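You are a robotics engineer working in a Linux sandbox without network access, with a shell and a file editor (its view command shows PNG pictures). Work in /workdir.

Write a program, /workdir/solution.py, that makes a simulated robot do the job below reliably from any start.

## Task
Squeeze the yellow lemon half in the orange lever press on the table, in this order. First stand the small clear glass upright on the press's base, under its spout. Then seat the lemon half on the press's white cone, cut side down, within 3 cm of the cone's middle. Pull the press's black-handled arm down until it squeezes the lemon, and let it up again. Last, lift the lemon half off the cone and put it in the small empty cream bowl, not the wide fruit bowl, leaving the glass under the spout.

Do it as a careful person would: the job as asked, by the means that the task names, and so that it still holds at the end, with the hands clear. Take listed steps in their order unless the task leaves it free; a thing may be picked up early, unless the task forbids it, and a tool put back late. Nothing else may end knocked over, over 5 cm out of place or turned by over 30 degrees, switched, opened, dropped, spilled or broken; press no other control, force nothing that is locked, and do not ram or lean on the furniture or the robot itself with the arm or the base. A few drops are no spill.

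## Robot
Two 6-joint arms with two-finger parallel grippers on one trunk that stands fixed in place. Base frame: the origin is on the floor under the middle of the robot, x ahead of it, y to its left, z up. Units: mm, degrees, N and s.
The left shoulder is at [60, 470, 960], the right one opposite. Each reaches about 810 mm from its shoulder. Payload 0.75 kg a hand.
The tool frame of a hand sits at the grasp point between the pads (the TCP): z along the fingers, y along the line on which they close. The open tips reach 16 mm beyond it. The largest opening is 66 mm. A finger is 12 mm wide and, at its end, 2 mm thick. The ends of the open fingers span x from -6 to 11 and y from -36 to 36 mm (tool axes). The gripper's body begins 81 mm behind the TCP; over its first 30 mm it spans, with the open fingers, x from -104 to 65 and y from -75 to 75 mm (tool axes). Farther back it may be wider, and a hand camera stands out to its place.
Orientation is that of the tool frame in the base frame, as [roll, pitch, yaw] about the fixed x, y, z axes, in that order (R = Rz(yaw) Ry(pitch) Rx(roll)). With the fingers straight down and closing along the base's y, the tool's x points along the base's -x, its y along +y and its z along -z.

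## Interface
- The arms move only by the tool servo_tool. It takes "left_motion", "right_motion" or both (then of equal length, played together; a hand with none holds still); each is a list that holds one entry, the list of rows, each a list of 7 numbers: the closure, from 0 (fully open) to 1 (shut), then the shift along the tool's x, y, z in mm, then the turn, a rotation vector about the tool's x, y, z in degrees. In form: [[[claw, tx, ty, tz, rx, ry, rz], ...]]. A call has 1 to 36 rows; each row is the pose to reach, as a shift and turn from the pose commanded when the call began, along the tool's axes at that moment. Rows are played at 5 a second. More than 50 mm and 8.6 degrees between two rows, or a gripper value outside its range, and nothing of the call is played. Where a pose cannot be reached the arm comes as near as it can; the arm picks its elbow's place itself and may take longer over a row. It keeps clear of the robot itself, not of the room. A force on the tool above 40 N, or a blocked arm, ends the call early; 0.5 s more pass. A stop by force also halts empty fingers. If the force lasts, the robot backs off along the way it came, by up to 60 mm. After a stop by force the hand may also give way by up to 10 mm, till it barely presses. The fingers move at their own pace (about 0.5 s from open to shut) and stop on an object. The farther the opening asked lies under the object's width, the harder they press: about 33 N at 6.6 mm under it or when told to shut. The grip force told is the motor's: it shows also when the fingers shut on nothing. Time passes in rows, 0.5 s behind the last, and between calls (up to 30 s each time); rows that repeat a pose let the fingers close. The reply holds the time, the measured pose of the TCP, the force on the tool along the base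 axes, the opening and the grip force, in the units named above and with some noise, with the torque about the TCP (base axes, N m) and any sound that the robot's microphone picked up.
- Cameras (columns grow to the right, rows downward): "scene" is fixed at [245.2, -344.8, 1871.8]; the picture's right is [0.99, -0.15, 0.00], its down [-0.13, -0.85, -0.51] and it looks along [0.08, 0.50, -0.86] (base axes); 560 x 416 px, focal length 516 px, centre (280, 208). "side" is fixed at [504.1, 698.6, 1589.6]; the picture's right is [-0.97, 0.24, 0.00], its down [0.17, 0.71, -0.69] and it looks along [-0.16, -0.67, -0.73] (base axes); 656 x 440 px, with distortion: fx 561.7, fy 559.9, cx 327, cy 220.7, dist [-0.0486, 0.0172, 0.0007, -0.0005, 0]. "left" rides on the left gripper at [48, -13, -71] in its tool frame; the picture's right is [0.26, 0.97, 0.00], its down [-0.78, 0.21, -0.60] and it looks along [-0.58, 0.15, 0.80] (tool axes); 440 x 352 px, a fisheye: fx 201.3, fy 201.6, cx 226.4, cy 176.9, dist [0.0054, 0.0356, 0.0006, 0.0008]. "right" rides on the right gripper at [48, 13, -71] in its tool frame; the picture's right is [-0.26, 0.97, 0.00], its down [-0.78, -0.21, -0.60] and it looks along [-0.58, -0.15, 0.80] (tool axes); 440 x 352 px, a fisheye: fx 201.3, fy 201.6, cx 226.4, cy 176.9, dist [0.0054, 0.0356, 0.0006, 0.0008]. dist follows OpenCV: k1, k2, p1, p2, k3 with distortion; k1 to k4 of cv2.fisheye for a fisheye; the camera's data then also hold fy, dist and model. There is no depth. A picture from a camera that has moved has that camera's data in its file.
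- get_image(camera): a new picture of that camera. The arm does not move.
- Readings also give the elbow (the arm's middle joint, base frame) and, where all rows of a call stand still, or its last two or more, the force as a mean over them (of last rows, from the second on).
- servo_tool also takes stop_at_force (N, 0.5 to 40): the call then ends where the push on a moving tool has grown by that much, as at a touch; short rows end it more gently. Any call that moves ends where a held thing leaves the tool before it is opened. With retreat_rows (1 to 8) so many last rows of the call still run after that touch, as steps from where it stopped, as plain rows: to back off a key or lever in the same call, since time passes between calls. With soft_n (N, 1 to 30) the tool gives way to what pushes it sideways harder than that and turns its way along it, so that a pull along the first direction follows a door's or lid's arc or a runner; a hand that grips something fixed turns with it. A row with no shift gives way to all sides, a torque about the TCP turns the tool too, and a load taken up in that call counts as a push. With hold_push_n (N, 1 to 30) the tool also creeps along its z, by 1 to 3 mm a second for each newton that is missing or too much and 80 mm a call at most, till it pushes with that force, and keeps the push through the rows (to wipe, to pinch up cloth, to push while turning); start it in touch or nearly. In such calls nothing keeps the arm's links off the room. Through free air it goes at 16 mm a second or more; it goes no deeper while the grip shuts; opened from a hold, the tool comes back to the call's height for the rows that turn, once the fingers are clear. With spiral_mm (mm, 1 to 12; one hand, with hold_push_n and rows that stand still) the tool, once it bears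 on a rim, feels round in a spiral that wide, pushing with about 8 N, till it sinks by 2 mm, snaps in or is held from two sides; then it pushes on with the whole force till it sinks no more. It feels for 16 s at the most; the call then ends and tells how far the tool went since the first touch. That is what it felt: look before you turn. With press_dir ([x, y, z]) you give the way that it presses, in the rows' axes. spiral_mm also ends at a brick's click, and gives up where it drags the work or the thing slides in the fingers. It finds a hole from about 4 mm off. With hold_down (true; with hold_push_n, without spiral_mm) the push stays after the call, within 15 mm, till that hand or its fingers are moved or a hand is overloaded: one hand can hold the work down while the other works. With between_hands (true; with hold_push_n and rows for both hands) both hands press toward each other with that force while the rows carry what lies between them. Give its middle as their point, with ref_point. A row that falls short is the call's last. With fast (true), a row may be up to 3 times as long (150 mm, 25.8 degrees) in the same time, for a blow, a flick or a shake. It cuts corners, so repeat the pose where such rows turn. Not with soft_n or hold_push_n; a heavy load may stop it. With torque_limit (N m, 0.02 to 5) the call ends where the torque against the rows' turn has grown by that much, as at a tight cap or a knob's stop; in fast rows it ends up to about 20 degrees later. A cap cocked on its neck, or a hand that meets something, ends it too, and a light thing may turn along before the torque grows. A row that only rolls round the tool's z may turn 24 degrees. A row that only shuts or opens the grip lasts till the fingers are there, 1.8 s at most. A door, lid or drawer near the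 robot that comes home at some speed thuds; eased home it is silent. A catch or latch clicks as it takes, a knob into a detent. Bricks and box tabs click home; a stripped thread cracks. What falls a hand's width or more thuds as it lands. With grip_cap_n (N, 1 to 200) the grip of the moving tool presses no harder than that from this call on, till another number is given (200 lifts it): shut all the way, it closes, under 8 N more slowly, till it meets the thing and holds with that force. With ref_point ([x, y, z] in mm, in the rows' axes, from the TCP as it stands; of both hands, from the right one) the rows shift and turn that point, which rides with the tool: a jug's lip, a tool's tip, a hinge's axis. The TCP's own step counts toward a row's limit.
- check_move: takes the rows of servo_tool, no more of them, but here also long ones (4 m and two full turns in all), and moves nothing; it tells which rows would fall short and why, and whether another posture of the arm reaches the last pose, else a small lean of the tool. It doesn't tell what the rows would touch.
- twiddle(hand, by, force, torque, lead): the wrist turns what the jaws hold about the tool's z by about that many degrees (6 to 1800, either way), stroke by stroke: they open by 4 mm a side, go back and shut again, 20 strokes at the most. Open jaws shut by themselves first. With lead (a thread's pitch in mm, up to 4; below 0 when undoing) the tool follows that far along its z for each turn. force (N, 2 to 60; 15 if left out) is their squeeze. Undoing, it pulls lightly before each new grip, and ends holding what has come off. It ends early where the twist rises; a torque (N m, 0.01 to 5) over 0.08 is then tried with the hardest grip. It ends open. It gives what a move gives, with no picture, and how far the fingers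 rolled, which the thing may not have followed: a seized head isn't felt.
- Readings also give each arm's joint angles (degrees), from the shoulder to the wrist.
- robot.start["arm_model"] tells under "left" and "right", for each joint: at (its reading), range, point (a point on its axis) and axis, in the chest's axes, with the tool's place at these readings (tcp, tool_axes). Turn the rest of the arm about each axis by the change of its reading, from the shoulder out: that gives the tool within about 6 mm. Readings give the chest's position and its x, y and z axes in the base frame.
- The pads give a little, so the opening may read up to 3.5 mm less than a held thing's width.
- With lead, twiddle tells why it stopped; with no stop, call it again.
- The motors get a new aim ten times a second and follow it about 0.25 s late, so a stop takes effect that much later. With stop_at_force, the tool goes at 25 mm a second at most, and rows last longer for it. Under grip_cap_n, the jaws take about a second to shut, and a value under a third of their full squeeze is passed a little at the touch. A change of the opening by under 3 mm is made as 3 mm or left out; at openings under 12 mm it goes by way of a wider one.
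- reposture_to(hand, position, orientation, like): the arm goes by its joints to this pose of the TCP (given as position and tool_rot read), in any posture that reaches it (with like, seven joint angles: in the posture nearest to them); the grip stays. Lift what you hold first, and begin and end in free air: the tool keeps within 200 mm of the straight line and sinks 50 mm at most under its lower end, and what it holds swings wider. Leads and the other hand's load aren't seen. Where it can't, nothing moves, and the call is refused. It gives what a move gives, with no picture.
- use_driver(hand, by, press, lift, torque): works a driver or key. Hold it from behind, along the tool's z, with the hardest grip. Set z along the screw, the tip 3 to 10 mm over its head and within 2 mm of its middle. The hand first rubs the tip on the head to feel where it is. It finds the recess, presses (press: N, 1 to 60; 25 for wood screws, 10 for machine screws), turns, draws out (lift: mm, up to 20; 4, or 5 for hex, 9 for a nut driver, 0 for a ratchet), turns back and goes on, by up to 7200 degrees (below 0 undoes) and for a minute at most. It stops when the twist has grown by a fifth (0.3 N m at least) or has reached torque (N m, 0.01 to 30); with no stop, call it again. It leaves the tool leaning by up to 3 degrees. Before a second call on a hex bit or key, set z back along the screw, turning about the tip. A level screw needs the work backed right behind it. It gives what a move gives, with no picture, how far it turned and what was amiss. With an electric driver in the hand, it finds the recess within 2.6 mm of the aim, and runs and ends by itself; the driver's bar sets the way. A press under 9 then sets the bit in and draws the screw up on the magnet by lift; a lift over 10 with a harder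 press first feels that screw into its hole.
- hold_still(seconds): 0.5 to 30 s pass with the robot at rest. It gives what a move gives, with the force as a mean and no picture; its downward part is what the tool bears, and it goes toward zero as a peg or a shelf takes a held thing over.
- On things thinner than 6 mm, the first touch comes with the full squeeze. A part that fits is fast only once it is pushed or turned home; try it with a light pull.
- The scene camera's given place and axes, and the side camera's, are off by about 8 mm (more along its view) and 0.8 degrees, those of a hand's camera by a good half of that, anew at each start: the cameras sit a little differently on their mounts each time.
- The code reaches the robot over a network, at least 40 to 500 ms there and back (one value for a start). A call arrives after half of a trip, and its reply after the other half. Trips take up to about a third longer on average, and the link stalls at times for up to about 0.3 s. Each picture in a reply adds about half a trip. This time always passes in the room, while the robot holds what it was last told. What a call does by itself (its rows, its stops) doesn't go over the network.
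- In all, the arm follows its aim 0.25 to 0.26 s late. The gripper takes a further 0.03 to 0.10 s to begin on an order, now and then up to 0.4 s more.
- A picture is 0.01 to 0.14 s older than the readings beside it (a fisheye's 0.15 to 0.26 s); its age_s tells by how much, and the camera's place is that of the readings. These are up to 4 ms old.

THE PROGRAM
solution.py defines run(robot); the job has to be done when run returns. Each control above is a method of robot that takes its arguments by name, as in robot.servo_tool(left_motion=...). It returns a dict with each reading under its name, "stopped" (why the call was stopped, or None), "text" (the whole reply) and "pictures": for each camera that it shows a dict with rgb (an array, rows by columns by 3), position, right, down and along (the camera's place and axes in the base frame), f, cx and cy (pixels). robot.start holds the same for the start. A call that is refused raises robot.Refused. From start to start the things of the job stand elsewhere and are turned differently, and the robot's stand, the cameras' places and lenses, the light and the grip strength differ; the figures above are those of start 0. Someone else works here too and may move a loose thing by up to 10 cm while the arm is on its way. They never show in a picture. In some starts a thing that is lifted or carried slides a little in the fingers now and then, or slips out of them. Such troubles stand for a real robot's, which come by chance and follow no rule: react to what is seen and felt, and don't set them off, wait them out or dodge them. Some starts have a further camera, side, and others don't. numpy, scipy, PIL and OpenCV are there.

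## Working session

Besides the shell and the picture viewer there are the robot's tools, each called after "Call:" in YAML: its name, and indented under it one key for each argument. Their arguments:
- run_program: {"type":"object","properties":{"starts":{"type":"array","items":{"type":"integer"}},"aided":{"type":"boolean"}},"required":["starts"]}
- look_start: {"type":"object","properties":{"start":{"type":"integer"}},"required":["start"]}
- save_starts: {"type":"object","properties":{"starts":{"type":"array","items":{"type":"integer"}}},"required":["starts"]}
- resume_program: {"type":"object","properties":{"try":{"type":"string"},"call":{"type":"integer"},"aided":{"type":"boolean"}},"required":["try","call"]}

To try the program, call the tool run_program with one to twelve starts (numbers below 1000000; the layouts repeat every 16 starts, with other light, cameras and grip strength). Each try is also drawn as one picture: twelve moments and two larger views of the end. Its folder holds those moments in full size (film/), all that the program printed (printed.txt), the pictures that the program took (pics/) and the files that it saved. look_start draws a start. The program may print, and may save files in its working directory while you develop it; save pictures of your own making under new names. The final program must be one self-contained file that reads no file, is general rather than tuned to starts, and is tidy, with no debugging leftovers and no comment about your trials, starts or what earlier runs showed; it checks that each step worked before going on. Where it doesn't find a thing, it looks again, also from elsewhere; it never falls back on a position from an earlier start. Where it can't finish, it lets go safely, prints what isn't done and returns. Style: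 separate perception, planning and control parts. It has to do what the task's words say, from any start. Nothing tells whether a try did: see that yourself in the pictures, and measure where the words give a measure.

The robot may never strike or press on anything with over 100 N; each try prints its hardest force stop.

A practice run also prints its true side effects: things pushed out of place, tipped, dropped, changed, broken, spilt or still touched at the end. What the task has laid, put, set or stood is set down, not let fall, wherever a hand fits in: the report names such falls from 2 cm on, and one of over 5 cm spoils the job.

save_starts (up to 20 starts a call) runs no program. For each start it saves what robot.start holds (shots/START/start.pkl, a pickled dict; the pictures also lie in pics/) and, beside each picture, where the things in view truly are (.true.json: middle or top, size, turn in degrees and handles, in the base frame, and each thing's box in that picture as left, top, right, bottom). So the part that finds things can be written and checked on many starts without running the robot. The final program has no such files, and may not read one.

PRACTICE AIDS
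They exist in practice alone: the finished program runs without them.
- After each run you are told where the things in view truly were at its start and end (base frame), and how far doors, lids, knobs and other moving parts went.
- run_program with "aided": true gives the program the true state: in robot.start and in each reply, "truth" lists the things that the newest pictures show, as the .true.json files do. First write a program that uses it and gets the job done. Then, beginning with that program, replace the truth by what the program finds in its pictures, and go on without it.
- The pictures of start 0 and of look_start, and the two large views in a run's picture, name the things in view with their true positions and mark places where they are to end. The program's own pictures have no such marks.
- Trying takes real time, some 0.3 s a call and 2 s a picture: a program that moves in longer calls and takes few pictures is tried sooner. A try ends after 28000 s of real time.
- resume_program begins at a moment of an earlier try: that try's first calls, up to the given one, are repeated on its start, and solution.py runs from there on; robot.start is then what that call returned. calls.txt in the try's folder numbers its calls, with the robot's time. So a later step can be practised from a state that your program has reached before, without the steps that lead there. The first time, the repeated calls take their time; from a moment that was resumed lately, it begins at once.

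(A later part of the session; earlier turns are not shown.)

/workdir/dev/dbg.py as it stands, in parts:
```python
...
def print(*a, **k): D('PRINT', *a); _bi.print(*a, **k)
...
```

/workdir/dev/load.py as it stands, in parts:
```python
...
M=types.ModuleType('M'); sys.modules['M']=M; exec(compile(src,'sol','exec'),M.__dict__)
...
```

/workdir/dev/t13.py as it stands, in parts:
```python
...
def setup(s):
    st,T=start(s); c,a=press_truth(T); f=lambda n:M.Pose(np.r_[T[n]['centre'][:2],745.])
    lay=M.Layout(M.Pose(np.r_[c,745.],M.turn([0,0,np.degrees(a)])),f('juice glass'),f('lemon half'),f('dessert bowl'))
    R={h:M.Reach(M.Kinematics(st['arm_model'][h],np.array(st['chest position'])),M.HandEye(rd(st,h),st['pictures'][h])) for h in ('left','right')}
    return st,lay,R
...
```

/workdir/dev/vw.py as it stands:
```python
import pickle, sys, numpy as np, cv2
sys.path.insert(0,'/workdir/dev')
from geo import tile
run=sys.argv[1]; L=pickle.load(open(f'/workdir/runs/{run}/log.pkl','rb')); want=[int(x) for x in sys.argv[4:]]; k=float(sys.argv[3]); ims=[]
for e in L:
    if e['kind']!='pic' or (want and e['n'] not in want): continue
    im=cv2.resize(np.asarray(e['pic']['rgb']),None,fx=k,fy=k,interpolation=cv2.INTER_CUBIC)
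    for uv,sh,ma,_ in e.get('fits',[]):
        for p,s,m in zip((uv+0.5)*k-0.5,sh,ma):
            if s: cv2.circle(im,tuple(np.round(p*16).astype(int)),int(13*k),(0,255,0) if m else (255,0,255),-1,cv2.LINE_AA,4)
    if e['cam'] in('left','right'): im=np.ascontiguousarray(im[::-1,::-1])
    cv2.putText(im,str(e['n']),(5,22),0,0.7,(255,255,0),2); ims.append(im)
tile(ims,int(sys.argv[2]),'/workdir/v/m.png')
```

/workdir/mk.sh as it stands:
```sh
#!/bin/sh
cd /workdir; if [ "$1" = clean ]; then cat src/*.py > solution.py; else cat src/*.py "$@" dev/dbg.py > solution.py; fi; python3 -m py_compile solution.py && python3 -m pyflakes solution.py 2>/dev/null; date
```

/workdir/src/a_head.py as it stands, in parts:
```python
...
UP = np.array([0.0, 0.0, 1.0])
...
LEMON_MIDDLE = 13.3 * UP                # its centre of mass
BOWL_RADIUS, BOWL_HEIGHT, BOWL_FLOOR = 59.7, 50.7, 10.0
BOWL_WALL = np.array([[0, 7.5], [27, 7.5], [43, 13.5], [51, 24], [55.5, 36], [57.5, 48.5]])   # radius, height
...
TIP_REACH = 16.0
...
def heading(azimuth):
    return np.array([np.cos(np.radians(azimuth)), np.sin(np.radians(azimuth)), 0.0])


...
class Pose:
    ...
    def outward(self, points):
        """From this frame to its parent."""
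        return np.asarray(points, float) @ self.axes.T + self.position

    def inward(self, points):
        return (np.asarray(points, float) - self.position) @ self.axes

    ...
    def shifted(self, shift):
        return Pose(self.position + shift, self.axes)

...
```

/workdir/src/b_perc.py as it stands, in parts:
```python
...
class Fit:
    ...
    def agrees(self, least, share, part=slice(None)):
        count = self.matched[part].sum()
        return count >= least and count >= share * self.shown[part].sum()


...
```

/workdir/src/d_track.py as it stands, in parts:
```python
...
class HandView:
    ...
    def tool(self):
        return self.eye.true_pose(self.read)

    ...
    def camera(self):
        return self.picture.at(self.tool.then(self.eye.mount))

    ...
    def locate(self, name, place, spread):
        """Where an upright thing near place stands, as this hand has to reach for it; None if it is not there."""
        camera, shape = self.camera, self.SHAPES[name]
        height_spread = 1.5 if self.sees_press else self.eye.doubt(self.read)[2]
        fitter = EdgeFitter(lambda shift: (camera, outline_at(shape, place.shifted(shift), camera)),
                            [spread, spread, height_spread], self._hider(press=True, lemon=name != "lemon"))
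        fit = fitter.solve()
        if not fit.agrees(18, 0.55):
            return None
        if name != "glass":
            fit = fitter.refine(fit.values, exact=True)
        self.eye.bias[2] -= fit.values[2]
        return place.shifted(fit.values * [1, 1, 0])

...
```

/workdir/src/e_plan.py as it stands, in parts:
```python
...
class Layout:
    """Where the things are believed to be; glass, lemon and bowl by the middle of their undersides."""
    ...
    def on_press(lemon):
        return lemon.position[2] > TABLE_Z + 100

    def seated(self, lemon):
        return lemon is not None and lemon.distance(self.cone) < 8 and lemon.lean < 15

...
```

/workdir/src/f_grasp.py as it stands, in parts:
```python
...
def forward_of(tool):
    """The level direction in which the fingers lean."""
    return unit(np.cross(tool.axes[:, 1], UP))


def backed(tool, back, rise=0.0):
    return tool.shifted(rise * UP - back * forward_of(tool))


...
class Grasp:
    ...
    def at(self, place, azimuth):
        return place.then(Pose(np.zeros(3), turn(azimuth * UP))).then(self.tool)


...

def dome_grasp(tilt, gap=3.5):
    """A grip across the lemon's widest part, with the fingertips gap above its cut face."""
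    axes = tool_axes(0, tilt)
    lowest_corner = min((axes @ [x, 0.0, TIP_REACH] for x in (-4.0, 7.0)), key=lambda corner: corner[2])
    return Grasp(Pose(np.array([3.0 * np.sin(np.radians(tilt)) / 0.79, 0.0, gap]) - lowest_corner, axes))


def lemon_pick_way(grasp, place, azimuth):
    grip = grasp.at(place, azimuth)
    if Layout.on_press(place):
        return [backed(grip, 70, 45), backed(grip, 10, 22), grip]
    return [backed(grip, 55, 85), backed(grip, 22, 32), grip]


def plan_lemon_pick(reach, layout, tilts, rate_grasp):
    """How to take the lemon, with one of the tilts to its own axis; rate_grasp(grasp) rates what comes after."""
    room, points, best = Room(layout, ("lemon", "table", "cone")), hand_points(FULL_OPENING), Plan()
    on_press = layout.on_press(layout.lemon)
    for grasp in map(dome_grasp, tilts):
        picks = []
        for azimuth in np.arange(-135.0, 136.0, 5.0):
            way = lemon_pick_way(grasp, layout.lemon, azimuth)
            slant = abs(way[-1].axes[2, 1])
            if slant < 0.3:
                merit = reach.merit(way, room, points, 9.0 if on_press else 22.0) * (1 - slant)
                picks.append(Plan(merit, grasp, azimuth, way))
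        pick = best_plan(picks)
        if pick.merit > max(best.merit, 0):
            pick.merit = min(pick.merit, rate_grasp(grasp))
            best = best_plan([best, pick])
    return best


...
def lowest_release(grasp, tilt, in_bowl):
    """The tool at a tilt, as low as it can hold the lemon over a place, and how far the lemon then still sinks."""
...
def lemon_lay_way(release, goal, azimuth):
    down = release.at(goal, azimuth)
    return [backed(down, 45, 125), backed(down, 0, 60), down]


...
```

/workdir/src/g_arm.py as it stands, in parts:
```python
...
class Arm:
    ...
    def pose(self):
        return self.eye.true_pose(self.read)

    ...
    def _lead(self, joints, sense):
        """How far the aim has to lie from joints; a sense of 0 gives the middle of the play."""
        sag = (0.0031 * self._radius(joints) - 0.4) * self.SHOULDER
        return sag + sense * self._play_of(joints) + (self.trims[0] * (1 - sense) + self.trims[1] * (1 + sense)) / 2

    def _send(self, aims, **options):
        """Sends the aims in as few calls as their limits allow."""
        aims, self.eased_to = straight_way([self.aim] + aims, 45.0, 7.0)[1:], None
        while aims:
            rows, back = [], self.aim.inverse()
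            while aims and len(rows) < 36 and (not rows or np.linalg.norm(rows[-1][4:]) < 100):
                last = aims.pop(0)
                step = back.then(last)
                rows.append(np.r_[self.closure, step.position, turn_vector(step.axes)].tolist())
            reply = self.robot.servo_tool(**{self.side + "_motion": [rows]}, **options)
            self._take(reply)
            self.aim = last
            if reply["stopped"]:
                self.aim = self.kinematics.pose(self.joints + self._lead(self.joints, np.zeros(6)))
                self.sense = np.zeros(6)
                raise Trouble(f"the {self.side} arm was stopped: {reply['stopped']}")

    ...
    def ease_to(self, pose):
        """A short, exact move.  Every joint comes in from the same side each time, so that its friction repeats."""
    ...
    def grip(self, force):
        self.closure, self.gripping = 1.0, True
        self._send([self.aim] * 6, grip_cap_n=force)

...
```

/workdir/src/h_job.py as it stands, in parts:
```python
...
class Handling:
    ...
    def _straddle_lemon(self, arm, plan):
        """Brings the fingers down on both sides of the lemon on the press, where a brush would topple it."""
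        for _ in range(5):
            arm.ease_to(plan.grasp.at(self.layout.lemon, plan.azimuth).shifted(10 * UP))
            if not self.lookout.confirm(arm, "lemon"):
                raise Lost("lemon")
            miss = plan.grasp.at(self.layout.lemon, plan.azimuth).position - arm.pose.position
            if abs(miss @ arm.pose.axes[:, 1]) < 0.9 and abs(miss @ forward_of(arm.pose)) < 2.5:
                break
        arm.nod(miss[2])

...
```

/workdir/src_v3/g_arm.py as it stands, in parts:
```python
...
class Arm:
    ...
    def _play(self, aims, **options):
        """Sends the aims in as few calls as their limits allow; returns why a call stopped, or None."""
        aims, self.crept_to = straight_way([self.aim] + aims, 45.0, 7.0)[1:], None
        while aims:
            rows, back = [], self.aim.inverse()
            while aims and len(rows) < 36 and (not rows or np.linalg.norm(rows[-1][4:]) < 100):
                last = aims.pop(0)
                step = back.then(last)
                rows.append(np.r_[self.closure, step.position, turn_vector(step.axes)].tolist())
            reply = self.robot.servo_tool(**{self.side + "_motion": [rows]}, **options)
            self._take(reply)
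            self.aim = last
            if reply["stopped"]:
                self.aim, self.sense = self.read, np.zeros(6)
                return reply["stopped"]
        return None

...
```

```bash
cd /workdir; awk '/STEP stand_glass/{f=1} /STEP bowl_lemon/{f=0} f' runs/013_start4/dbg.txt | cut -c1-200
```

```text
STEP stand_glass
PLAN plan_glass_pick 0.77 tilt 46 y 32 az 0
PLAN plan_glass_pick 0.77 tilt 46 y 32 az 0
  #4 t=21.8 l _come_near.travel r15 p=[350.8, -6.9, 907.6] F=[-5.9, 20.1, 1.2] w=66.0 gf=0.0  
  #5 view press=True 51/54 bias=[22.2  3.1  2.6  1.4 -1.8 -2.6] mount=[ 4.1 -1.1 -6.6] tool=[372.4  -4.  910.3]
     locate glass 55/76 shift=[1.2 0.8 0.3] -> [446.2 -33.4 745. ] | true [420.0, -39.0, 790.0] tilt 0 err [1.4 0.8 0. ]
  #6 t=24.0 l _come_near.open_to r3 p=[351.6, -9.2, 908.3] F=[-1.0, 3.7, 3.5] w=30.0 gf=0.0  
  #7 t=25.9 l _come_near.move r6 p=[410.5, -3.0, 870.4] F=[-9.6, 19.6, 3.5] w=30.0 gf=0.1  
  #8 view press=True 29/30 bias=[22.7  3.2  0.9  1.8 -1.8 -2.8] mount=[ 4.1 -1.1 -6.6] tool=[432.3   0.2 871.3]
     locate glass 17/66 shift=[ 4.6 -4.4  2.2] -> None | true [400.0, -62.0, 790.0] tilt 0
  #9 t=28.4 l _come_near.move r6 p=[350.9, -5.0, 906.5] F=[8.6, -21.0, -4.7] w=30.0 gf=0.0  
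  #10 view press=True 38/40 bias=[22.8  2.7  0.5  1.8 -2.  -2.7] mount=[ 4.1 -1.1 -6.6] tool=[372.9  -2.2 906.8]
     locate glass 37/68 shift=[-17.1 -23.5  -0.9] -> None | true [400.0, -62.0, 790.0] tilt 0
     locate glass 37/68 shift=[-6.1 -6.8 -0.8] -> None | true [400.0, -62.0, 790.0] tilt 0
PRINT stand_glass: the glass is not where it was
STEP find_again glass
  #11 t=35.3 l park.travel r26 p=[299.5, 467.3, 1159.0] F=[11.3, -0.6, 8.0] w=30.0 gf=0.1  
  #12 picture scene
END find_again None press [550.9 110.  745. ] glass [429. -59. 745.] lemon [341.7 -74.5 745. ] bowl [353.9 271.3 745. ]
STEP stand_glass
PLAN plan_glass_pick 0.77 tilt 46 y 32 az 0
PLAN plan_glass_pick 0.77 tilt 46 y 32 az 0
  #13 t=55.4 l _come_near.travel r26 p=[334.3, -28.8, 907.1] F=[-5.1, 18.9, 2.2] w=30.0 gf=0.0  
  #14 view press=True 27/28 bias=[22.5  3.5  0.1  1.8 -1.9 -2.5] mount=[ 4.1 -1.1 -6.6] tool=[356.3 -25.7 907.6]
     locate glass 50/76 shift=[-3.   3.  -0.7] -> [426. -56. 745.] | true [400.0, -62.0, 790.0] tilt 0 err [0.9 1.4 0. ]
  #15 t=57.3 l _come_near.open_to r3 p=[334.4, -29.9, 907.3] F=[-2.4, 10.7, 2.8] w=30.0 gf=0.0  
  #16 t=59.1 l _come_near.move r6 p=[392.2, -28.8, 874.4] F=[-3.3, 4.9, 3.8] w=30.0 gf=0.2  
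  #17 view press=True 21/22 bias=[23.1  4.1  0.2  1.7 -1.8 -2.5] mount=[ 4.1 -1.1 -6.6] tool=[414.4 -24.4 874.8]
     locate glass 31/61 shift=[ 1.9  0.4 -0.6] -> None | true [400.0, -62.0, 790.0] tilt 0
  #18 t=61.6 l _come_near.move r6 p=[329.7, -27.9, 904.1] F=[6.6, -22.4, -4.8] w=30.0 gf=0.0  
  #19 view press=True 25/26 bias=[23.7  3.7  0.2  1.6 -2.  -2.7] mount=[ 4.1 -1.1 -6.6] tool=[352.6 -23.9 904.4]
     locate glass 48/76 shift=[ 0.9  1.2 -0.6] -> [426.9 -54.8 745. ] | true [400.0, -62.0, 790.0] tilt 0 err [1.8 2.6 0. ]
PLAN plan_glass_pick 0.77 tilt 46 y 32 az -10
  #20 t=69.7 l _come_near.travel r4 p=[337.0, -15.0, 907.1] F=[5.0, -23.4, -4.1] w=30.0 gf=0.1  
  #21 view press=True 27/28 bias=[23.9  3.5  0.8  1.5 -2.3 -2.6] mount=[ 4.1 -1.1 -6.6] tool=[360.  -11.2 908. ]
     locate glass 47/76 shift=[ 1.2 -1.3 -0.8] -> [428.  -56.1 745. ] | true [400.0, -62.0, 790.0] tilt 0 err [2.9 1.2 0. ]
  #22 t=71.6 l _come_near.open_to r3 p=[337.1, -14.7, 907.3] F=[4.4, -19.2, -3.9] w=30.0 gf=0.0  
  #23 t=73.4 l _come_near.move r6 p=[394.8, -24.9, 870.0] F=[-9.5, 20.0, 3.5] w=30.0 gf=0.1  
  #24 view press=True 20/20 bias=[24.1  4.1  1.1  1.3 -2.2 -2.6] mount=[ 4.1 -1.1 -6.6] tool=[418.  -20.8 871.4]
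     locate glass 36/66 shift=[ 1.8 -0.6 -0.3] -> None | true [400.0, -62.0, 790.0] tilt 0
  #25 t=75.9 l _come_near.move r6 p=[337.5, -15.7, 907.9] F=[7.1, -20.8, -4.7] w=30.0 gf=0.1  
  #26 view press=True 27/28 bias=[24.3  3.7  1.1  1.2 -2.3 -2.7] mount=[ 4.1 -1.1 -6.6] tool=[361.  -11.5 909.1]
     locate glass 49/76 shift=[ 0.5  0.2 -0.4] -> [428.6 -55.9 745. ] | true [400.0, -62.0, 790.0] tilt 0 err [3.5 1.4 0. ]
PLAN plan_glass_pick 0.77 tilt 46 y 32 az 0
  #27 t=84.3 l _come_near.travel r4 p=[332.1, -27.6, 904.2] F=[-5.6, 23.3, -0.4] w=30.0 gf=0.1  
  #28 view press=True 26/27 bias=[24.1  4.4  1.1  1.4 -2.1 -2.6] mount=[ 4.1 -1.1 -6.6] tool=[355.5 -23.4 905.4]
     locate glass 45/76 shift=[-0.7  0.8 -0.4] -> [427.8 -55.1 745. ] | true [400.0, -62.0, 790.0] tilt 0 err [2.7 2.2 0. ]
  #29 t=86.2 l _come_near.open_to r3 p=[332.1, -28.0, 904.4] F=[-4.8, 19.0, 0.2] w=30.0 gf=0.0  
  #30 t=88.0 l _come_near.move r6 p=[388.7, -27.9, 871.3] F=[-9.7, 20.7, 2.6] w=30.0 gf=0.1  
  #31 view press=True 21/21 bias=[24.2  4.9  1.3  1.4 -2.  -2.6] mount=[ 4.1 -1.1 -6.6] tool=[412.2 -23.1 872.7]
     locate glass 34/64 shift=[ 0.3 -0.4  0.1] -> None | true [400.0, -62.0, 790.0] tilt 0
  #32 t=90.6 l _come_near.move r6 p=[330.8, -27.4, 905.0] F=[6.9, -23.1, -5.6] w=30.0 gf=0.1  
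  #33 view press=True 26/27 bias=[24.3  4.8  1.3  1.3 -2.1 -2.6] mount=[ 4.1 -1.1 -6.6] tool=[354.3 -22.8 906.1]
     locate glass 48/76 shift=[-0.3  0.5 -0.5] -> [427.6 -54.7 745. ] | true [400.0, -62.0, 790.0] tilt 0 err [2.5 2.7 0. ]
PLAN plan_glass_pick 0.77 tilt 46 y 32 az 10
  #34 t=98.9 l _come_near.travel r5 p=[325.4, -40.8, 904.7] F=[-5.1, 26.7, -0.9] w=30.0 gf=0.0  
  #35 view press=True 46/48 bias=[23.7  4.4  1.   1.6 -1.8 -2.7] mount=[ 4.1 -1.1 -6.6] tool=[348.4 -36.2 905.7]
     locate glass 49/76 shift=[-1.9  0.5 -0.3] -> [425.7 -54.2 745. ] | true [400.0, -62.0, 790.0] tilt 0 err [0.6 3.2 0. ]
  #36 t=100.7 l _come_near.open_to r3 p=[325.3, -41.2, 904.9] F=[-4.5, 23.6, 0.4] w=30.0 gf=0.1  
  #37 t=102.5 l _come_near.move r6 p=[382.4, -30.7, 872.1] F=[-10.1, 24.7, 2.5] w=30.0 gf=0.0  
  #38 view press=True 40/41 bias=[22.7  3.7  1.3  1.7 -1.8 -2.8] mount=[ 4.1 -1.1 -6.6] tool=[404.5 -27.1 873.4]
     locate glass 36/63 shift=[ 0.3 -1.  -0.3] -> [425.9 -55.2 745. ] | true [400.0, -62.0, 790.0] tilt 0 err [0.8 2.2 0. ]
PLAN plan_glass_carry 0.77 tilt 46 y 32 az 10
  #39 t=105.5 l carry_glass.move r7 p=[395.2, -28.3, 826.2] F=[-10.0, 23.7, 4.7] w=30.0 gf=0.1  
  #40 t=107.5 l carry_glass.grip r6 p=[395.7, -29.5, 827.3] F=[-9.2, 21.7, 5.8] w=7.6 gf=26.4  
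  #41 t=109.1 l carry_glass.move r5 p=[394.4, -27.3, 856.0] F=[0.9, -3.3, -9.7] w=7.2 gf=26.2  
  #42 view press=True 20/21 bias=[22.6  3.6  1.3  1.7 -1.8 -2.7] mount=[ 4.1 -1.1 -6.6] tool=[416.4 -23.7 857.5] G[397.0, -59.0, 819.0]/2
  #43 t=113.3 l carry_glass.move r16 p=[354.2, 140.5, 859.5] F=[5.8, -17.5, -8.3] w=7.2 gf=26.2  
  #44 view press=True 32/49 bias=[21.8 -0.8  1.9  1.8 -1.1 -2.6] mount=[ 4.1 -1.1 -6.6] tool=[375.5 139.7 861.7] G[357.0, 108.0, 822.0]/2
  #45 t=114.9 l carry_glass.move r2 p=[355.5, 145.9, 855.7] F=[0.7, -2.3, 2.6] w=7.2 gf=26.2  
  #46 view press=True 30/49 bias=[21.7 -1.1  2.4  1.8 -1.  -2.7] mount=[ 4.1 -1.1 -6.6] tool=[376.5 144.9 858.1] G[359.0, 113.0, 818.0]/3
  #47 t=117.3 l carry_glass.move r7 p=[396.9, 143.9, 856.2] F=[-8.7, 13.4, 2.7] w=7.2 gf=25.8  
  #48 view press=True 30/45 bias=[21.7 -0.4  2.2  2.  -1.1 -2.5] mount=[ 4.1 -1.1 -6.6] tool=[417.9 143.7 858.5] G[400.0, 111.0, 819.0]/3
  #49 t=120.0 l _stand_glass.move r7 p=[397.2, 144.8, 845.2] F=[-2.6, 1.8, 13.2] w=7.2 gf=25.9  
  #50 t=120.7 l _stand_glass.relax r1 p=[397.2, 144.8, 845.2] F=[1.3, -1.7, -4.2] w=7.2 gf=25.8  
  #51 t=122.1 l _stand_glass.open_to r3 p=[397.0, 145.3, 845.1] F=[-0.1, 1.3, -4.3] w=17.2 gf=0.5  
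  #52 t=124.3 l _stand_glass.move r8 p=[354.1, 141.6, 888.4] F=[7.5, -15.0, -7.5] w=17.2 gf=0.1  
  #53 t=126.0 l _stand_glass.open_to r3 p=[353.0, 142.9, 887.6] F=[5.0, -8.0, -7.9] w=66.0 gf=0.1  
  #54 t=127.3 l carry_glass.move r4 p=[313.2, 136.0, 912.5] F=[6.6, -14.7, -6.1] w=66.0 gf=0.1  
  #55 view press=True 55/69 bias=[21.4 -0.8  2.9  1.8 -1.  -2.5] mount=[ 4.1 -1.2 -6.5] tool=[333.9 135.1 915.5]
     locate glass 60/76 shift=[-8.4  3.1  0. ] -> [425.4 117.6 760.5] | true [402.0, 113.0, 806.0] tilt 0 err [ 0.6 -0.  -0.5]
END stand_glass True press [550.9 110.  745. ] glass [425.4 117.6 760.5] lemon [341.7 -74.5 745. ] bowl [353.9 271.3 745. ]
STEP seat_lemon
PLAN plan_lemon_pick 0.90 tilt 48 y 0 az -90
PLAN plan_lemon_pick 0.90 tilt 48 y 0 az -90
  #56 t=136.1 l _come_near.travel r31 p=[322.6, -13.8, 847.6] F=[2.2, -2.6, 6.0] w=66.0 gf=0.1  
  #57 view press=False 0/0 bias=[21.4 -0.8  2.9  1.8 -1.  -2.5] mount=[ 4.1 -1.2 -6.6] tool=[343.3 -13.6 850.7]
     locate lemon 55/55 shift=[-1.2  1.1  3.3] -> [340.5 -73.4 745. ] | true [316.0, -77.0, 763.0] tilt 0 err [-0.9  0.2  0. ]
  #58 t=138.4 l _come_near.move r6 p=[322.2, -46.7, 798.0] F=[-7.8, 14.2, 8.4] w=66.0 gf=0.2  
  #59 view press=False 0/0 bias=[21.4 -0.8 -0.5  1.8 -1.  -2.5] mount=[ 4.1 -1.2 -6.6] tool=[342.8 -46.8 797.7]
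     locate lemon 51/54 shift=[ 1.  -2.3  0.5] -> [341.4 -75.7 745. ] | true [316.0, -77.0, 763.0] tilt 0 err [ 0.1 -2.2  0. ]
  #60 t=140.8 l take_lemon.move r7 p=[321.6, -70.4, 765.7] F=[-8.4, 15.3, 7.9] w=66.0 gf=0.0  
  #61 t=143.0 l take_lemon.grip r6 p=[321.6, -70.9, 765.6] F=[-8.4, 12.5, 8.3] w=56.8 gf=15.8  
  #62 t=144.8 l take_lemon.move r6 p=[321.1, -70.5, 797.0] F=[9.7, -15.2, -12.3] w=56.8 gf=15.6  
  #63 view press=False 0/0 bias=[21.4 -0.8 -1.   1.8 -1.  -2.5] mount=[ 4.1 -1.2 -6.6] tool=[342.  -70.4 795.9]
     lemon_pose x1 22/48 None | true [317.0, -77.0, 794.0] tilt 0
     lemon_pose x1 22/48 None | true [317.0, -77.0, 794.0] tilt 0
PLAN plan_lemon_seat 0.96 tilt 48 y 2 az -20
  #64 t=150.7 l seat_lemon.travel r24 p=[455.0, 139.8, 992.1] F=[2.2, -2.3, 5.9] w=56.8 gf=15.4  
  #65 view press=True 49/56 bias=[20.9  2.3  1.7  2.1 -2.2 -1.6] mount=[ 4.1 -1.2 -6.6] tool=[474.9 142.4 993.5]
     lemon_pose x1 46/48 held [10.7  0.7 17.5] lean f/l [1.2 0.7] vs cone f/l/u [-76.    7.6  40.9] | true [459.0, 136.0, 991.0] tilt 2 err [-0.1 -0.   0.9]
  #66 t=153.6 l seat_lemon.move r8 p=[522.4, 107.6, 964.7] F=[-13.3, 12.7, 1.1] w=56.8 gf=15.8  
  #67 view press=True 28/29 bias=[20.5  3.   1.   2.2 -2.  -1.6] mount=[ 4.1 -1.2 -6.6] tool=[542.2 110.7 965.7]
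     lemon_pose x1 44/48 held [10.9  0.8 17.6] lean f/l [0.6 0.3] vs cone f/l/u [-2. -1. 13.] | true [526.0, 104.0, 964.0] tilt 1 err [-0.2 -0.6  0. ]
     cone_top 56/57 f/l/u [ 0. -0. -0.] 
  #68 t=157.0 l _balance_lemon.ease_to r10 p=[524.4, 108.1, 954.7] F=[1.0, -1.2, 4.2] w=56.8 gf=15.3  
  #69 view press=True 29/30 bias=[20.7  2.7  1.   2.2 -2.  -1.6] mount=[ 4.1 -1.2 -6.6] tool=[544.4 111.4 955.5]
     lemon_pose x1 43/48 held [10.8  0.9 17.9] lean f/l [-0.  -0.2] vs cone f/l/u [0.3 0.4 2.7] | true [528.0, 104.0, 954.0] tilt 0 err [ 0.4 -0.  -0.3]
     cone_top 56/57 f/l/u [ 0.  0. -0.] 
  #70 t=159.1 l _balance_lemon.nod r4 p=[523.6, 108.9, 951.6] F=[-5.1, 4.7, 1.6] w=56.8 gf=15.0  
  #71 view press=True 31/31 bias=[20.8  2.8  1.   2.2 -2.1 -1.6] mount=[ 4.1 -1.2 -6.6] tool=[543.9 112.2 952.5]
     lemon_pose x1 44/48 held [10.8  1.  17.9] lean f/l [ 0.3 -0.2] vs cone f/l/u [-0.5  1.3 -0.2] | true [528.0, 105.0, 951.0] tilt 1 err [-0.   0.1 -0.2]
     cone_top 57/57 f/l/u [ 0.1  0.  -0.1] 
  #72 t=162.6 l _balance_lemon.ease_to r11 p=[522.3, 107.9, 954.1] F=[-6.0, 7.6, 1.3] w=53.6 gf=16.8  
  #73 view press=True 31/31 bias=[20.7  2.8  0.8  2.2 -2.1 -1.6] mount=[ 4.1 -1.2 -6.6] tool=[542.1 111.1 955. ]
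     lemon_pose x1 43/46 held [12.4  0.6 19.8] lean f/l [-0.2  0.2] vs cone f/l/u [-1.5 -0.6 -0.2] | true [526.0, 104.0, 951.0] tilt 0 err [ 0.3 -0.4 -0.2]
     cone_top 56/57 f/l/u [ 0.1  0.  -0. ] 
  #74 t=166.0 l _balance_lemon.ease_to r11 p=[522.8, 107.4, 956.0] F=[-7.2, 8.6, -0.1] w=53.6 gf=17.2  
  #75 view press=True 29/30 bias=[21.1  3.1  1.3  2.2 -2.1 -1.6] mount=[ 4.1 -1.2 -6.6] tool=[543.1 110.4 957.1]
     lemon_pose x1 42/46 held [12.3  0.7 20. ] lean f/l [ 0.2 -0.5] vs cone f/l/u [-0.2 -0.9  1.8] | true [527.0, 103.0, 953.0] tilt 1 err [ 0.5 -0.1 -0.2]
     cone_top 57/57 f/l/u [ 0.1 -0.  -0. ] 
  #76 t=169.4 l _balance_lemon.ease_to r11 p=[524.3, 108.6, 957.8] F=[-4.4, 5.6, 2.2] w=53.6 gf=17.6  
  #77 view press=True 29/29 bias=[20.8  3.   1.1  2.3 -2.1 -1.6] mount=[ 4.1 -1.2 -6.6] tool=[544.5 111.6 958.8]
     lemon_pose x1 44/46 held [12.4  0.6 19.8] lean f/l [-0.   0.1] vs cone f/l/u [0.5 0.6 3.5] | true [528.0, 104.0, 954.0] tilt 0 err [0.7 0.1 0.5]
     cone_top 56/57 f/l/u [ 0.  0. -0.] 
  #78 t=171.4 l _balance_lemon.nod r4 p=[524.3, 108.6, 955.1] F=[-1.6, 0.3, 3.4] w=53.6 gf=17.3  
  #79 view press=True 29/30 bias=[20.7  3.   1.2  2.3 -2.1 -1.6] mount=[ 4.1 -1.2 -6.6] tool=[544.3 111.7 956.1]
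     lemon_pose x1 41/46 held [12.5  0.6 19.7] lean f/l [0.4 0.3] vs cone f/l/u [0.2 0.6 0.8] | true [528.0, 104.0, 952.0] tilt 1 err [ 0.4  0.2 -0.2]
     cone_top 57/57 f/l/u [ 0.1  0.  -0. ] 
  #80 t=172.8 l seat_lemon.relax r1 p=[524.0, 108.9, 954.4] F=[-0.6, -1.1, -3.3] w=53.6 gf=17.3  
  #81 t=174.2 l seat_lemon.open_to r3 p=[524.6, 109.1, 955.5] F=[4.0, -3.7, -1.8] w=65.6 gf=0.1  
  #82 t=176.4 l seat_lemon.nod r8 p=[524.5, 109.0, 973.3] F=[4.6, -4.1, -6.5] w=65.6 gf=0.1  
  #83 t=178.7 l seat_lemon.move r8 p=[458.9, 130.1, 1006.6] F=[14.4, -13.7, -0.7] w=65.6 gf=0.0  
  #84 view press=True 53/57 bias=[20.8  2.4  0.5  2.2 -2.1 -1.9] mount=[ 4.1 -1.2 -6.5] tool=[ 478.5  132.7 1007.4]
     lemon_pose x1 54/56 held [ 12.    2.  103.5] lean f/l [0.2 0.2] vs cone f/l/u [-2.1  0.4  0.7] | true [528.0, 105.0, 951.0] tilt 0 err [-1.9 -0.2  0.7]
END seat_lemon True press [550.9 110.  745. ] glass [425.4 117.6 760.5] lemon [549.  111.  933.7] bowl [353.9 271.3 745. ]
STEP squeeze_lemon
PLAN plan_lever 0.97 tilt 0 y -6 az 0
  #85 t=185.6 l pull_lever.travel r24 p=[464.7, 140.6, 1128.8] F=[-7.6, 2.5, -1.9] w=65.6 gf=0.0  
  #86 t=189.2 l pull_lever.travel r15 p=[550.2, 165.3, 1184.8] F=[-25.5, 5.2, -7.6] w=65.6 gf=0.0  
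  #87 view press=True 53/65 bias=[23.2  3.8 -1.5  1.3 -2.4 -0.1] mount=[ 4.  -1.1 -6.5] tool=[ 573.5  170.  1182.8]
     lemon_pose x1 48/52 held [-216.7   96.7   94.5] lean f/l [ 0.7 -0.1] vs cone f/l/u [ 1.2 -1.   2.2] | true [528.0, 105.0, 951.0] tilt 0 err [ 1.  -0.   2.2]
  #88 t=192.0 l pull_lever.move r7 p=[547.0, 98.8, 1176.4] F=[-23.3, 9.5, -7.2] w=65.6 gf=0.0  
  #89 view press=True 53/75 bias=[23.3  2.7 -2.8  1.2 -2.5 -0.3] mount=[ 4.1 -1.1 -6.5] tool=[ 570.3  102.8 1172.8]
  #90 t=196.4 l pull_lever.grip r6 p=[548.1, 98.3, 1175.8] F=[-4.9, 2.1, 0.8] w=19.2 gf=15.7  
STEP _stroke
  #91 t=200.0 l _stroke.swing r15 p=[419.4, 104.6, 1041.9] F=[9.5, -5.6, 5.6] w=19.2 gf=16.1  
  #92 t=201.2 l _stroke.swing r3 p=[417.5, 104.9, 1035.6] F=[10.1, -7.7, 5.4] w=19.2 gf=15.9  
  #93 t=202.4 l _stroke.swing r3 p=[415.6, 105.0, 1028.2] F=[7.7, -6.8, 5.4] w=19.2 gf=14.9  
  #94 t=203.7 l _stroke.swing r3 p=[414.6, 105.2, 1024.0] F=[11.3, -8.1, 6.5] w=19.4 gf=15.8  
  #95 t=204.8 l _stroke.swing r3 p=[413.8, 105.1, 1019.0] F=[10.4, -6.6, 8.4] w=19.6 gf=16.4  
  #96 t=206.1 l _stroke.swing r3 p=[412.8, 105.4, 1013.7] F=[11.8, -8.1, 10.2] w=19.6 gf=15.7  
  #97 t=207.3 l _stroke.swing r3 p=[412.4, 105.5, 1012.1] F=[12.1, -7.8, 13.5] w=19.8 gf=16.8  
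  #98 t=209.3 l _stroke.swing r7 p=[416.7, 105.3, 1036.0] F=[6.6, -5.1, -5.8] w=19.6 gf=16.1  
  #99 t=213.1 l _stroke.swing r16 p=[549.1, 98.8, 1177.2] F=[-29.3, 10.1, -3.2] w=19.6 gf=15.5  
END _stroke True press [550.9 110.  745. ] glass [425.4 117.6 760.5] lemon [551.8 111.1 935.2] bowl [353.9 271.3 745. ]
  #100 t=214.7 l pull_lever.open_to r3 p=[550.3, 98.5, 1175.3] F=[-20.8, 6.8, -5.2] w=66.0 gf=0.1  
  #101 t=216.5 l pull_lever.move r6 p=[550.1, 162.6, 1187.3] F=[28.2, -7.8, 6.8] w=66.0 gf=0.1  
  #102 view press=True 56/67 bias=[23.6  3.1 -2.4  1.3 -2.4  0. ] mount=[ 4.  -1.1 -6.5] tool=[ 573.6  167.1 1184.1]
     lemon_pose x1 51/54 held [-216.9   95.7   95.7] lean f/l [0.6 0. ] vs cone f/l/u [ 1.7 -1.   2.5] | true [527.0, 105.0, 951.0] tilt 0 err [2.  0.4 2.5]
END squeeze_lemon True press [550.9 110.  745. ] glass [425.4 117.6 760.5] lemon [551.9 111.6 935.5] bowl [353.9 271.3 745. ]
```

```bash
cd /workdir; python3 dev/vw.py 013_start4 3 1.3 5 8 10 17 38 63
```

```text
(no output)
```

View /workdir/v/m.png

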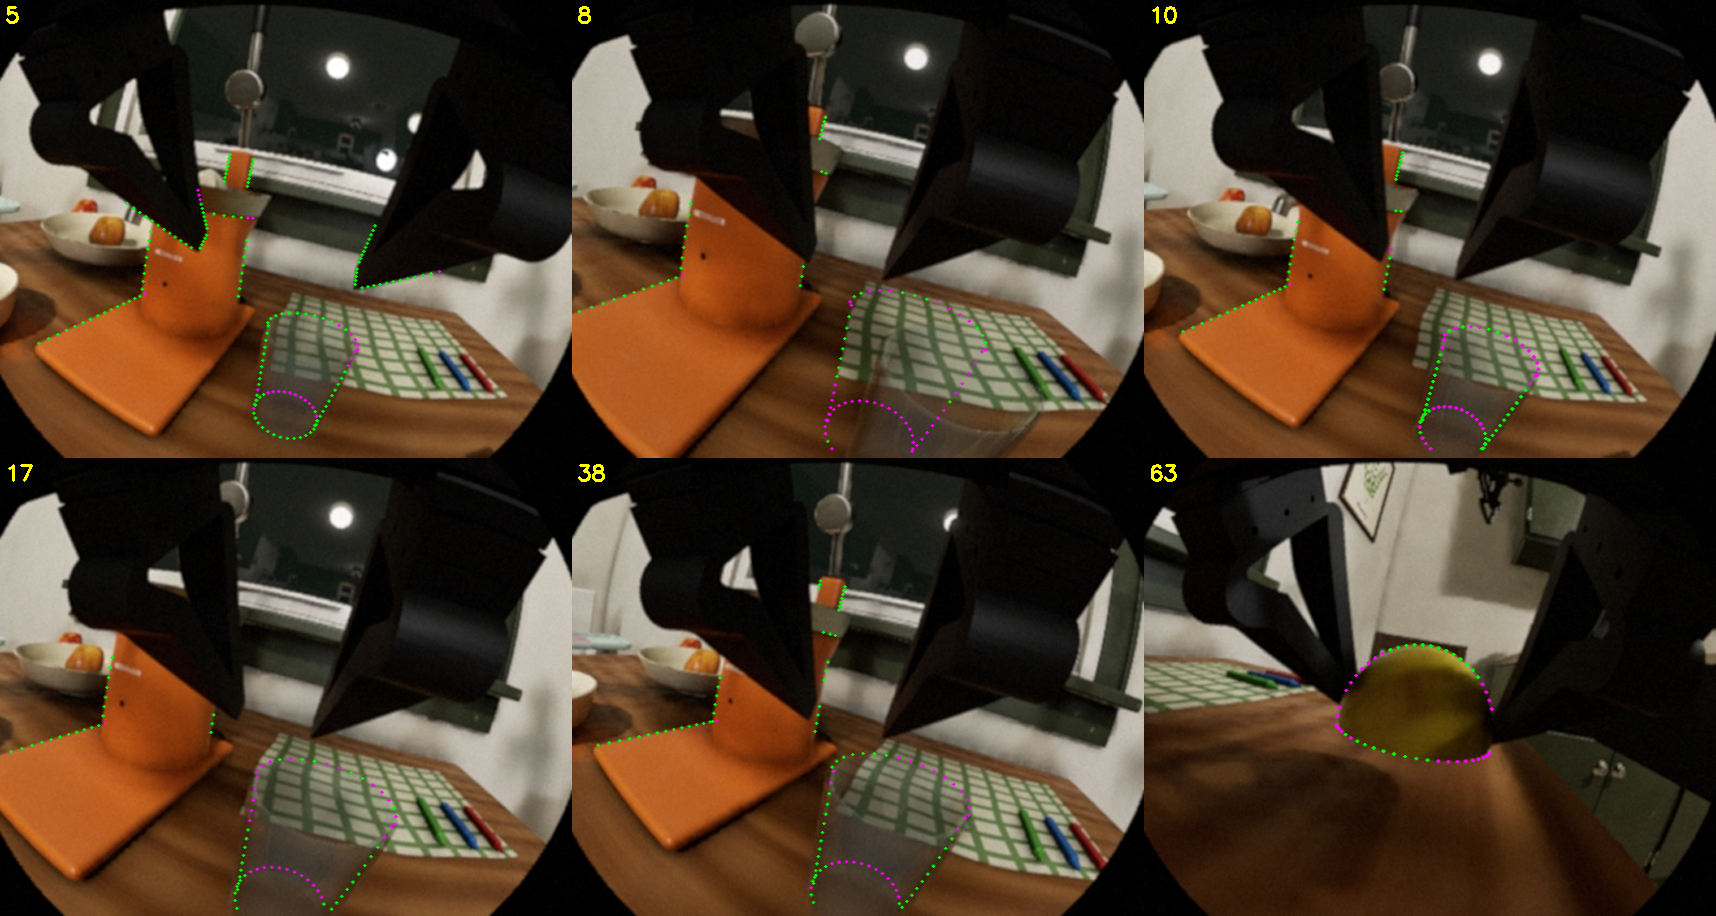

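```bash
cd /workdir; cp -r src src_v4; python3 - <<'EOF'
import re
def sub(f, a, b, n=1):
    s = open(f).read(); assert s.count(a) >= 1, (f, a); assert n != 1 or s.count(a) == 1, (f, a, s.count(a)); open(f, 'w').write(s.replace(a, b))
sub('src/a_head.py', "BOWL_RADIUS, BOWL_HEIGHT, BOWL_FLOOR = 59.7, 50.7, 10.0", "BOWL_RADIUS, BOWL_HEIGHT, BOWL_FLOOR = 59.7, 50.7, 7.5")
sub('src/g_arm.py', """                self.aim = self.kinematics.pose(self.joints + self._lead(self.joints, np.zeros(6)))
                self.sense = np.zeros(6)
""", """                self.aim, self.sense = self.read, np.zeros(6)
""")
sub('src/d_track.py', """        if not fit.agrees(18, 0.55):
            return None
        if name != "glass":""", """        if not fit.agrees(14, 0.44 if name == "glass" else 0.55):
            return None
        if name != "glass":""")
sub('src/f_grasp.py', 'def dome_grasp(tilt, gap=3.5):', 'def dome_grasp(tilt, gap):')
sub('src/f_grasp.py', """    if Layout.on_press(place):
        return [backed(grip, 70, 45), backed(grip, 10, 22), grip]
""", """    if Layout.on_press(place):
        sunk = max(0.0, -place.inward(grip.outward(TIP_REACH * UP))[2] + 7)
        return [backed(grip, 70, 45 + sunk), backed(grip, 10, 22 + sunk), grip]
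""")
sub('src/f_grasp.py', """    for grasp in map(dome_grasp, tilts):
""", """    gap = -9.0 if layout.seated(layout.lemon) else 3.5 if on_press else 1.5
    for grasp in (dome_grasp(tilt, gap) for tilt in tilts if on_press or tilt <= 56):
""")
sub('src/f_grasp.py', """    down = release.at(goal, azimuth)
    return [backed(down, 45, 125), backed(down, 0, 60), down]
""", """    \"\"\"It begins to one side of the goal, where the lemon does not hide it from the camera.\"\"\"
    down = release.at(goal, azimuth)
    return [backed(down, 45, 125).shifted(95 * heading(azimuth - 90)), backed(down, 0, 65), down]
""")
sub('src/h_job.py', """            arm.ease_to(plan.grasp.at(self.layout.lemon, plan.azimuth).shifted(10 * UP))
""", """            arm.ease_to(plan.way[1].shifted(10 * forward_of(arm.pose) - 12 * UP))
""")
EOF
grep -n "_straddle_lemon" -A12 src/h_job.py | tail -14
```

```text
213-
214:    def _straddle_lemon(self, arm, plan):
215-        """Brings the fingers down on both sides of the lemon on the press, where a brush would topple it."""
216-        for _ in range(5):
217-            arm.ease_to(plan.way[1].shifted(10 * forward_of(arm.pose) - 12 * UP))
218-            if not self.lookout.confirm(arm, "lemon"):
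219-                raise Lost("lemon")
220-            miss = plan.grasp.at(self.layout.lemon, plan.azimuth).position - arm.pose.position
221-            if abs(miss @ arm.pose.axes[:, 1]) < 0.9 and abs(miss @ forward_of(arm.pose)) < 2.5:
222-                break
223-        arm.nod(miss[2])
224-
225-    def check_lemon(self, arm):
226-        """Makes sure that the hand still holds the lemon, and sees how it lies in the fingers."""
```

```bash
cd /workdir; cat > dev/ed.py <<'EOF'
def sub(f, a, b, n=1):
    f = '/workdir/src/' + f
    s = open(f).read(); assert s.count(a) >= 1, (f, a); assert n != 1 or s.count(a) == 1, (f, a, s.count(a)); open(f, 'w').write(s.replace(a, b))
EOF
cd dev; python3 - <<'EOF'
from ed import sub
sub('f_grasp.py', """        sunk = max(0.0, -place.inward(grip.outward(TIP_REACH * UP))[2] + 7)
        return [backed(grip, 70, 45 + sunk), backed(grip, 10, 22 + sunk), grip]
""", """        over = backed(grip, 0, max(10.0, 17 - grasp.tool.outward(TIP_REACH * UP)[2]))
        return [backed(over, 70, 35), backed(over, 10, 12), over, grip]
""")
sub('h_job.py', """            arm.ease_to(plan.way[1].shifted(10 * forward_of(arm.pose) - 12 * UP))
""", """            arm.ease_to(lemon_pick_way(plan.grasp, self.layout.lemon, plan.azimuth)[-2])
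""")
EOF
cd ..; ./mk.sh; cat dev/t13.py; cat dev/load.py
```

```text
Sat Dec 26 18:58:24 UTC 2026
from geo import start, tile, Rot, press_truth
import numpy as np, pickle, sys, time
from load import M
np.set_printoptions(precision=0,suppress=True,linewidth=200)
def rd(r,h): return M.Pose(np.array(r[h+'_position'],float),Rot.from_euler('xyz',r[h+'_tool_rot'],degrees=True).as_matrix())
def setup(s):
    st,T=start(s); c,a=press_truth(T); f=lambda n:M.Pose(np.r_[T[n]['centre'][:2],745.])
    lay=M.Layout(M.Pose(np.r_[c,745.],M.turn([0,0,np.degrees(a)])),f('juice glass'),f('lemon half'),f('dessert bowl'))
    R={h:M.Reach(M.Kinematics(st['arm_model'][h],np.array(st['chest position'])),M.HandEye(rd(st,h),st['pictures'][h])) for h in ('left','right')}
    return st,lay,R
if __name__=='__main__':
  for s in map(int,sys.argv[1:]):
    st,lay,R=setup(s); t=time.time(); o=f'{s}'
    for h in R:
        p=M.plan_glass_pick(R[h],lay,lay.stand)
        if p.merit>0: c=M.plan_glass_carry(R[h],lay,lay.stand,p.grasp,p.way[-1]); o+=f' {h[0]} {p.merit:.2f} t{p.grasp.tilt:.0f} s{np.sign(p.grasp.tool.position[1]):.0f} az{p.azimuth:.0f}>{c.azimuth:.0f} z{c.way[0].position[2]:.0f}'
        if p.merit>.4: break
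    o+=f' [{time.time()-t:.1f}s]'; lay.glass=lay.stand; r=R['left']
    p=M.plan_lemon_pick(r,lay,M.Job.SEAT_TILTS,lambda g:M.plan_lemon_seat(r,lay,g).merit)
    if p.merit>0: c=M.plan_lemon_seat(r,lay,p.grasp); o+=f' | lemon {p.merit:.2f} t{p.grasp.tilt:.0f} az{p.azimuth:.0f}>{c.azimuth:.0f} ({c.merit:.2f})'
    lay.lemon=lay.cone; p=M.plan_lever(r,lay); o+=f' | lever {p.merit:.2f} [{time.time()-t:.1f}s]'
    p=M.plan_lemon_pick(r,lay,M.Job.ANY_TILTS,lambda g:M.plan_lemon_lay(r,lay,lay.bowl,g).merit)
    if p.merit>0: c=M.plan_lemon_lay(r,lay,lay.bowl,p.grasp); o+=f' | off {p.merit:.2f} t{p.grasp.tilt:.0f} az{p.azimuth:.0f} bowl {c.merit:.2f} t{c.grasp.tilt:.0f} drop {M.lowest_release(p.grasp,c.grasp.tilt,True)[1]}'
    print(o,f'[{time.time()-t:.1f}s]',flush=True)
import glob, sys, types
src=''.join(open(f).read() for f in sorted(glob.glob('/workdir/src/*.py')))
M=types.ModuleType('M'); sys.modules['M']=M; exec(compile(src,'sol','exec'),M.__dict__)
open('/workdir/dev/sol_all.txt','w').write(src)
```

```bash
cd /workdir/dev; (python3 t13.py 0 1 2 3 4 5 6 7 > /tmp/a.txt &) ; python3 t13.py 8 9 10 11 12 13 14 15 > /tmp/b.txt; sleep 15; cat /tmp/a.txt /tmp/b.txt
```

```text
0 l 0.77 t46 s1 az0>0 z860 [6.7s] | lemon 0.35 t44 az-95>0 (0.86) | lever 0.99 [7.8s] | off 0.28 t40 az0 bowl 0.28 t-0 drop 20.5 [9.5s]
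1 l 0.77 t46 s-1 az-10>-10 z860 [4.6s] | lemon 0.94 t52 az-90>-10 (0.94) | lever 0.97 [5.9s] | off 0.29 t40 az0 bowl 0.29 t-0 drop 20.5 [7.7s]
2 l 0.77 t46 s1 az20>20 z860 [6.5s] | lemon 0.95 t52 az-125>-10 (0.95) | lever 0.68 [7.9s] | off 0.29 t40 az5 bowl 0.29 t-0 drop 20.5 [9.6s]
3 l 0.77 t46 s1 az20>20 z860 [6.0s] | lemon 0.94 t52 az-95>-10 (0.94) | lever 0.78 [7.3s] | off 0.29 t40 az0 bowl 0.29 t-0 drop 20.5 [9.1s]
4 l 0.77 t46 s1 az10>10 z860 [5.8s] | lemon 0.92 t56 az-80>-60 (0.95) | lever 0.95 [7.1s] | off 0.29 t40 az-5 bowl 0.29 t-0 drop 20.5 [9.0s]
5 l 0.77 t46 s1 az0>0 z860 [4.7s] | lemon 0.92 t52 az-95>-10 (0.93) | lever 0.93 [5.6s] | off 0.28 t40 az0 bowl 0.28 t-0 drop 20.5 [7.4s]
6 r 0.77 t46 s-1 az-10>-10 z860 [5.7s] | lemon 0.93 t48 az-90>-20 (0.94) | lever 0.95 [6.6s] | off 0.29 t40 az0 bowl 0.29 t-0 drop 20.5 [8.3s]
7 l 0.77 t46 s1 az30>30 z860 [8.2s] | lemon 0.40 t44 az-75>0 (0.88) | lever 0.98 [9.8s] | off 0.29 t40 az0 bowl 0.29 t-0 drop 20.5 [12.4s]
8 l 0.77 t46 s1 az10>10 z860 [6.6s] | lemon 0.86 t52 az-75>-10 (0.94) | lever 0.97 [7.6s] | off 0.29 t40 az0 bowl 0.29 t-0 drop 20.5 [9.4s]
9 l 0.75 t46 s1 az-20>0 z860 [3.2s] | lemon 0.55 t48 az-75>-20 (0.96) | lever 0.93 [4.4s] | off 0.29 t40 az0 bowl 0.29 t-0 drop 20.5 [6.2s]
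10 l 0.76 t46 s1 az-10>0 z860 [4.3s] | lemon 0.95 t52 az-100>-10 (0.95) | lever 0.71 [5.8s] | off 0.29 t40 az5 bowl 0.29 t-0 drop 20.5 [7.9s]
11 l 0.36 t46 s1 az-40>30 z882 r 0.42 t38 s-1 az-10>30 z882 [9.0s] | lemon 0.55 t44 az5>0 (0.87) | lever 0.93 [10.3s] | off 0.27 t40 az0 bowl 0.27 t-0 drop 20.5 [12.4s]
12 l 0.49 t38 s-1 az-50>-90 z860 [7.8s] | lemon 0.80 t48 az10>-20 (0.96) | lever 0.93 [9.6s] | off 0.29 t40 az0 bowl 0.29 t-0 drop 20.5 [11.7s]
13 l 0.77 t46 s1 az20>20 z860 [6.9s] | lemon 0.94 t48 az-90>-10 (0.94) | lever 0.97 [8.3s] | off 0.29 t40 az0 bowl 0.29 t-0 drop 20.5 [10.9s]
14 l 0.77 t46 s1 az20>20 z860 [7.6s] | lemon 0.94 t52 az-120>0 (0.94) | lever 0.66 [9.1s] | off 0.29 t40 az-10 bowl 0.29 t-0 drop 20.5 [11.0s]
15 l 0.77 t46 s1 az0>0 z860 [6.4s] | lemon 0.88 t44 az-90>0 (0.88) | lever 0.97 [8.1s] | off 0.29 t40 az0 bowl 0.29 t-0 drop 20.5 [10.2s]
```

```bash
cd /workdir/dev; cat > t22.py <<'EOF'
from t13 import *
for gt in (28,34,40):
  for gap in (3.5,0,-3,-6,-9):
    g=M.dome_grasp(gt,gap); print(gt,gap,[M.lowest_release(g,t,True)[1] for t in range(0,50,5)])
for s in (0,2,3,10,14):
    st,lay,R=setup(s); r=R['left']; lay.glass=lay.stand; lay.lemon=lay.cone
    print(s,[(t,round(p.merit,2),p.azimuth) for t in (16,22,28,34,40) for p in [M.plan_lemon_pick(r,lay,(t,),lambda g:1)]])
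EOF
python3 t22.py
```

```text
28 3.5 [15.5, 13.5, 12.5, 13.5, 15.5, 16.5, 18.5, 19.5, 21.5, 23.5]
28 0 [15.5, 14.5, 16.5, 17.5, 18.5, 20.5, 21.5, 23.5, 24.5, 26.5]
28 -3 [16.5, 17.5, 18.5, 20.5, 21.5, 23.5, 24.5, 26.5, 27.5, 29.5]
28 -6 [19.5, 20.5, 21.5, 23.5, 24.5, 26.5, 27.5, 29.5, 30.5, 32.5]
28 -9 [22.5, 23.5, 24.5, 26.5, 27.5, 29.5, 30.5, 32.5, 33.5, 35.5]
34 3.5 [17.5, 15.5, 13.5, 13.5, 15.5, 16.5, 18.5, 20.5, 21.5, 23.5]
34 0 [17.5, 15.5, 15.5, 17.5, 18.5, 20.5, 21.5, 23.5, 25.5, 27.5]
34 -3 [17.5, 17.5, 18.5, 20.5, 21.5, 23.5, 24.5, 26.5, 28.5, 30.5]
34 -6 [18.5, 20.5, 21.5, 23.5, 24.5, 26.5, 27.5, 29.5, 31.5, 33.5]
34 -9 [21.5, 22.5, 24.5, 25.5, 27.5, 29.5, 30.5, 32.5, 34.5, 35.5]
40 3.5 [19.5, 17.5, 16.5, 14.5, 15.5, 16.5, 18.5, 20.5, 22.5, 23.5]
40 0 [19.5, 17.5, 16.5, 17.5, 18.5, 20.5, 22.5, 23.5, 25.5, 27.5]
40 -3 [19.5, 17.5, 18.5, 19.5, 21.5, 23.5, 24.5, 26.5, 28.5, 30.5]
40 -6 [19.5, 19.5, 21.5, 22.5, 24.5, 26.5, 27.5, 29.5, 31.5, 33.5]
40 -9 [20.5, 21.5, 23.5, 25.5, 27.5, 28.5, 30.5, 32.5, 34.5, 36.5]
0 [(16, -1.0, 0.0), (22, -1.0, 0.0), (28, -1.0, 0.0), (34, -1.0, 0.0), (40, np.float64(0.92), np.float64(0.0))]
2 [(16, -1.0, 0.0), (22, -1.0, 0.0), (28, -1.0, 0.0), (34, -1.0, 0.0), (40, np.float64(0.9), np.float64(5.0))]
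3 [(16, -1.0, 0.0), (22, -1.0, 0.0), (28, -1.0, 0.0), (34, -1.0, 0.0), (40, np.float64(0.88), np.float64(0.0))]
10 [(16, -1.0, 0.0), (22, -1.0, 0.0), (28, -1.0, 0.0), (34, -1.0, 0.0), (40, np.float64(0.9), np.float64(5.0))]
14 [(16, -1.0, 0.0), (22, -1.0, 0.0), (28, -1.0, 0.0), (34, -1.0, 0.0), (40, np.float64(0.91), np.float64(-10.0))]
```

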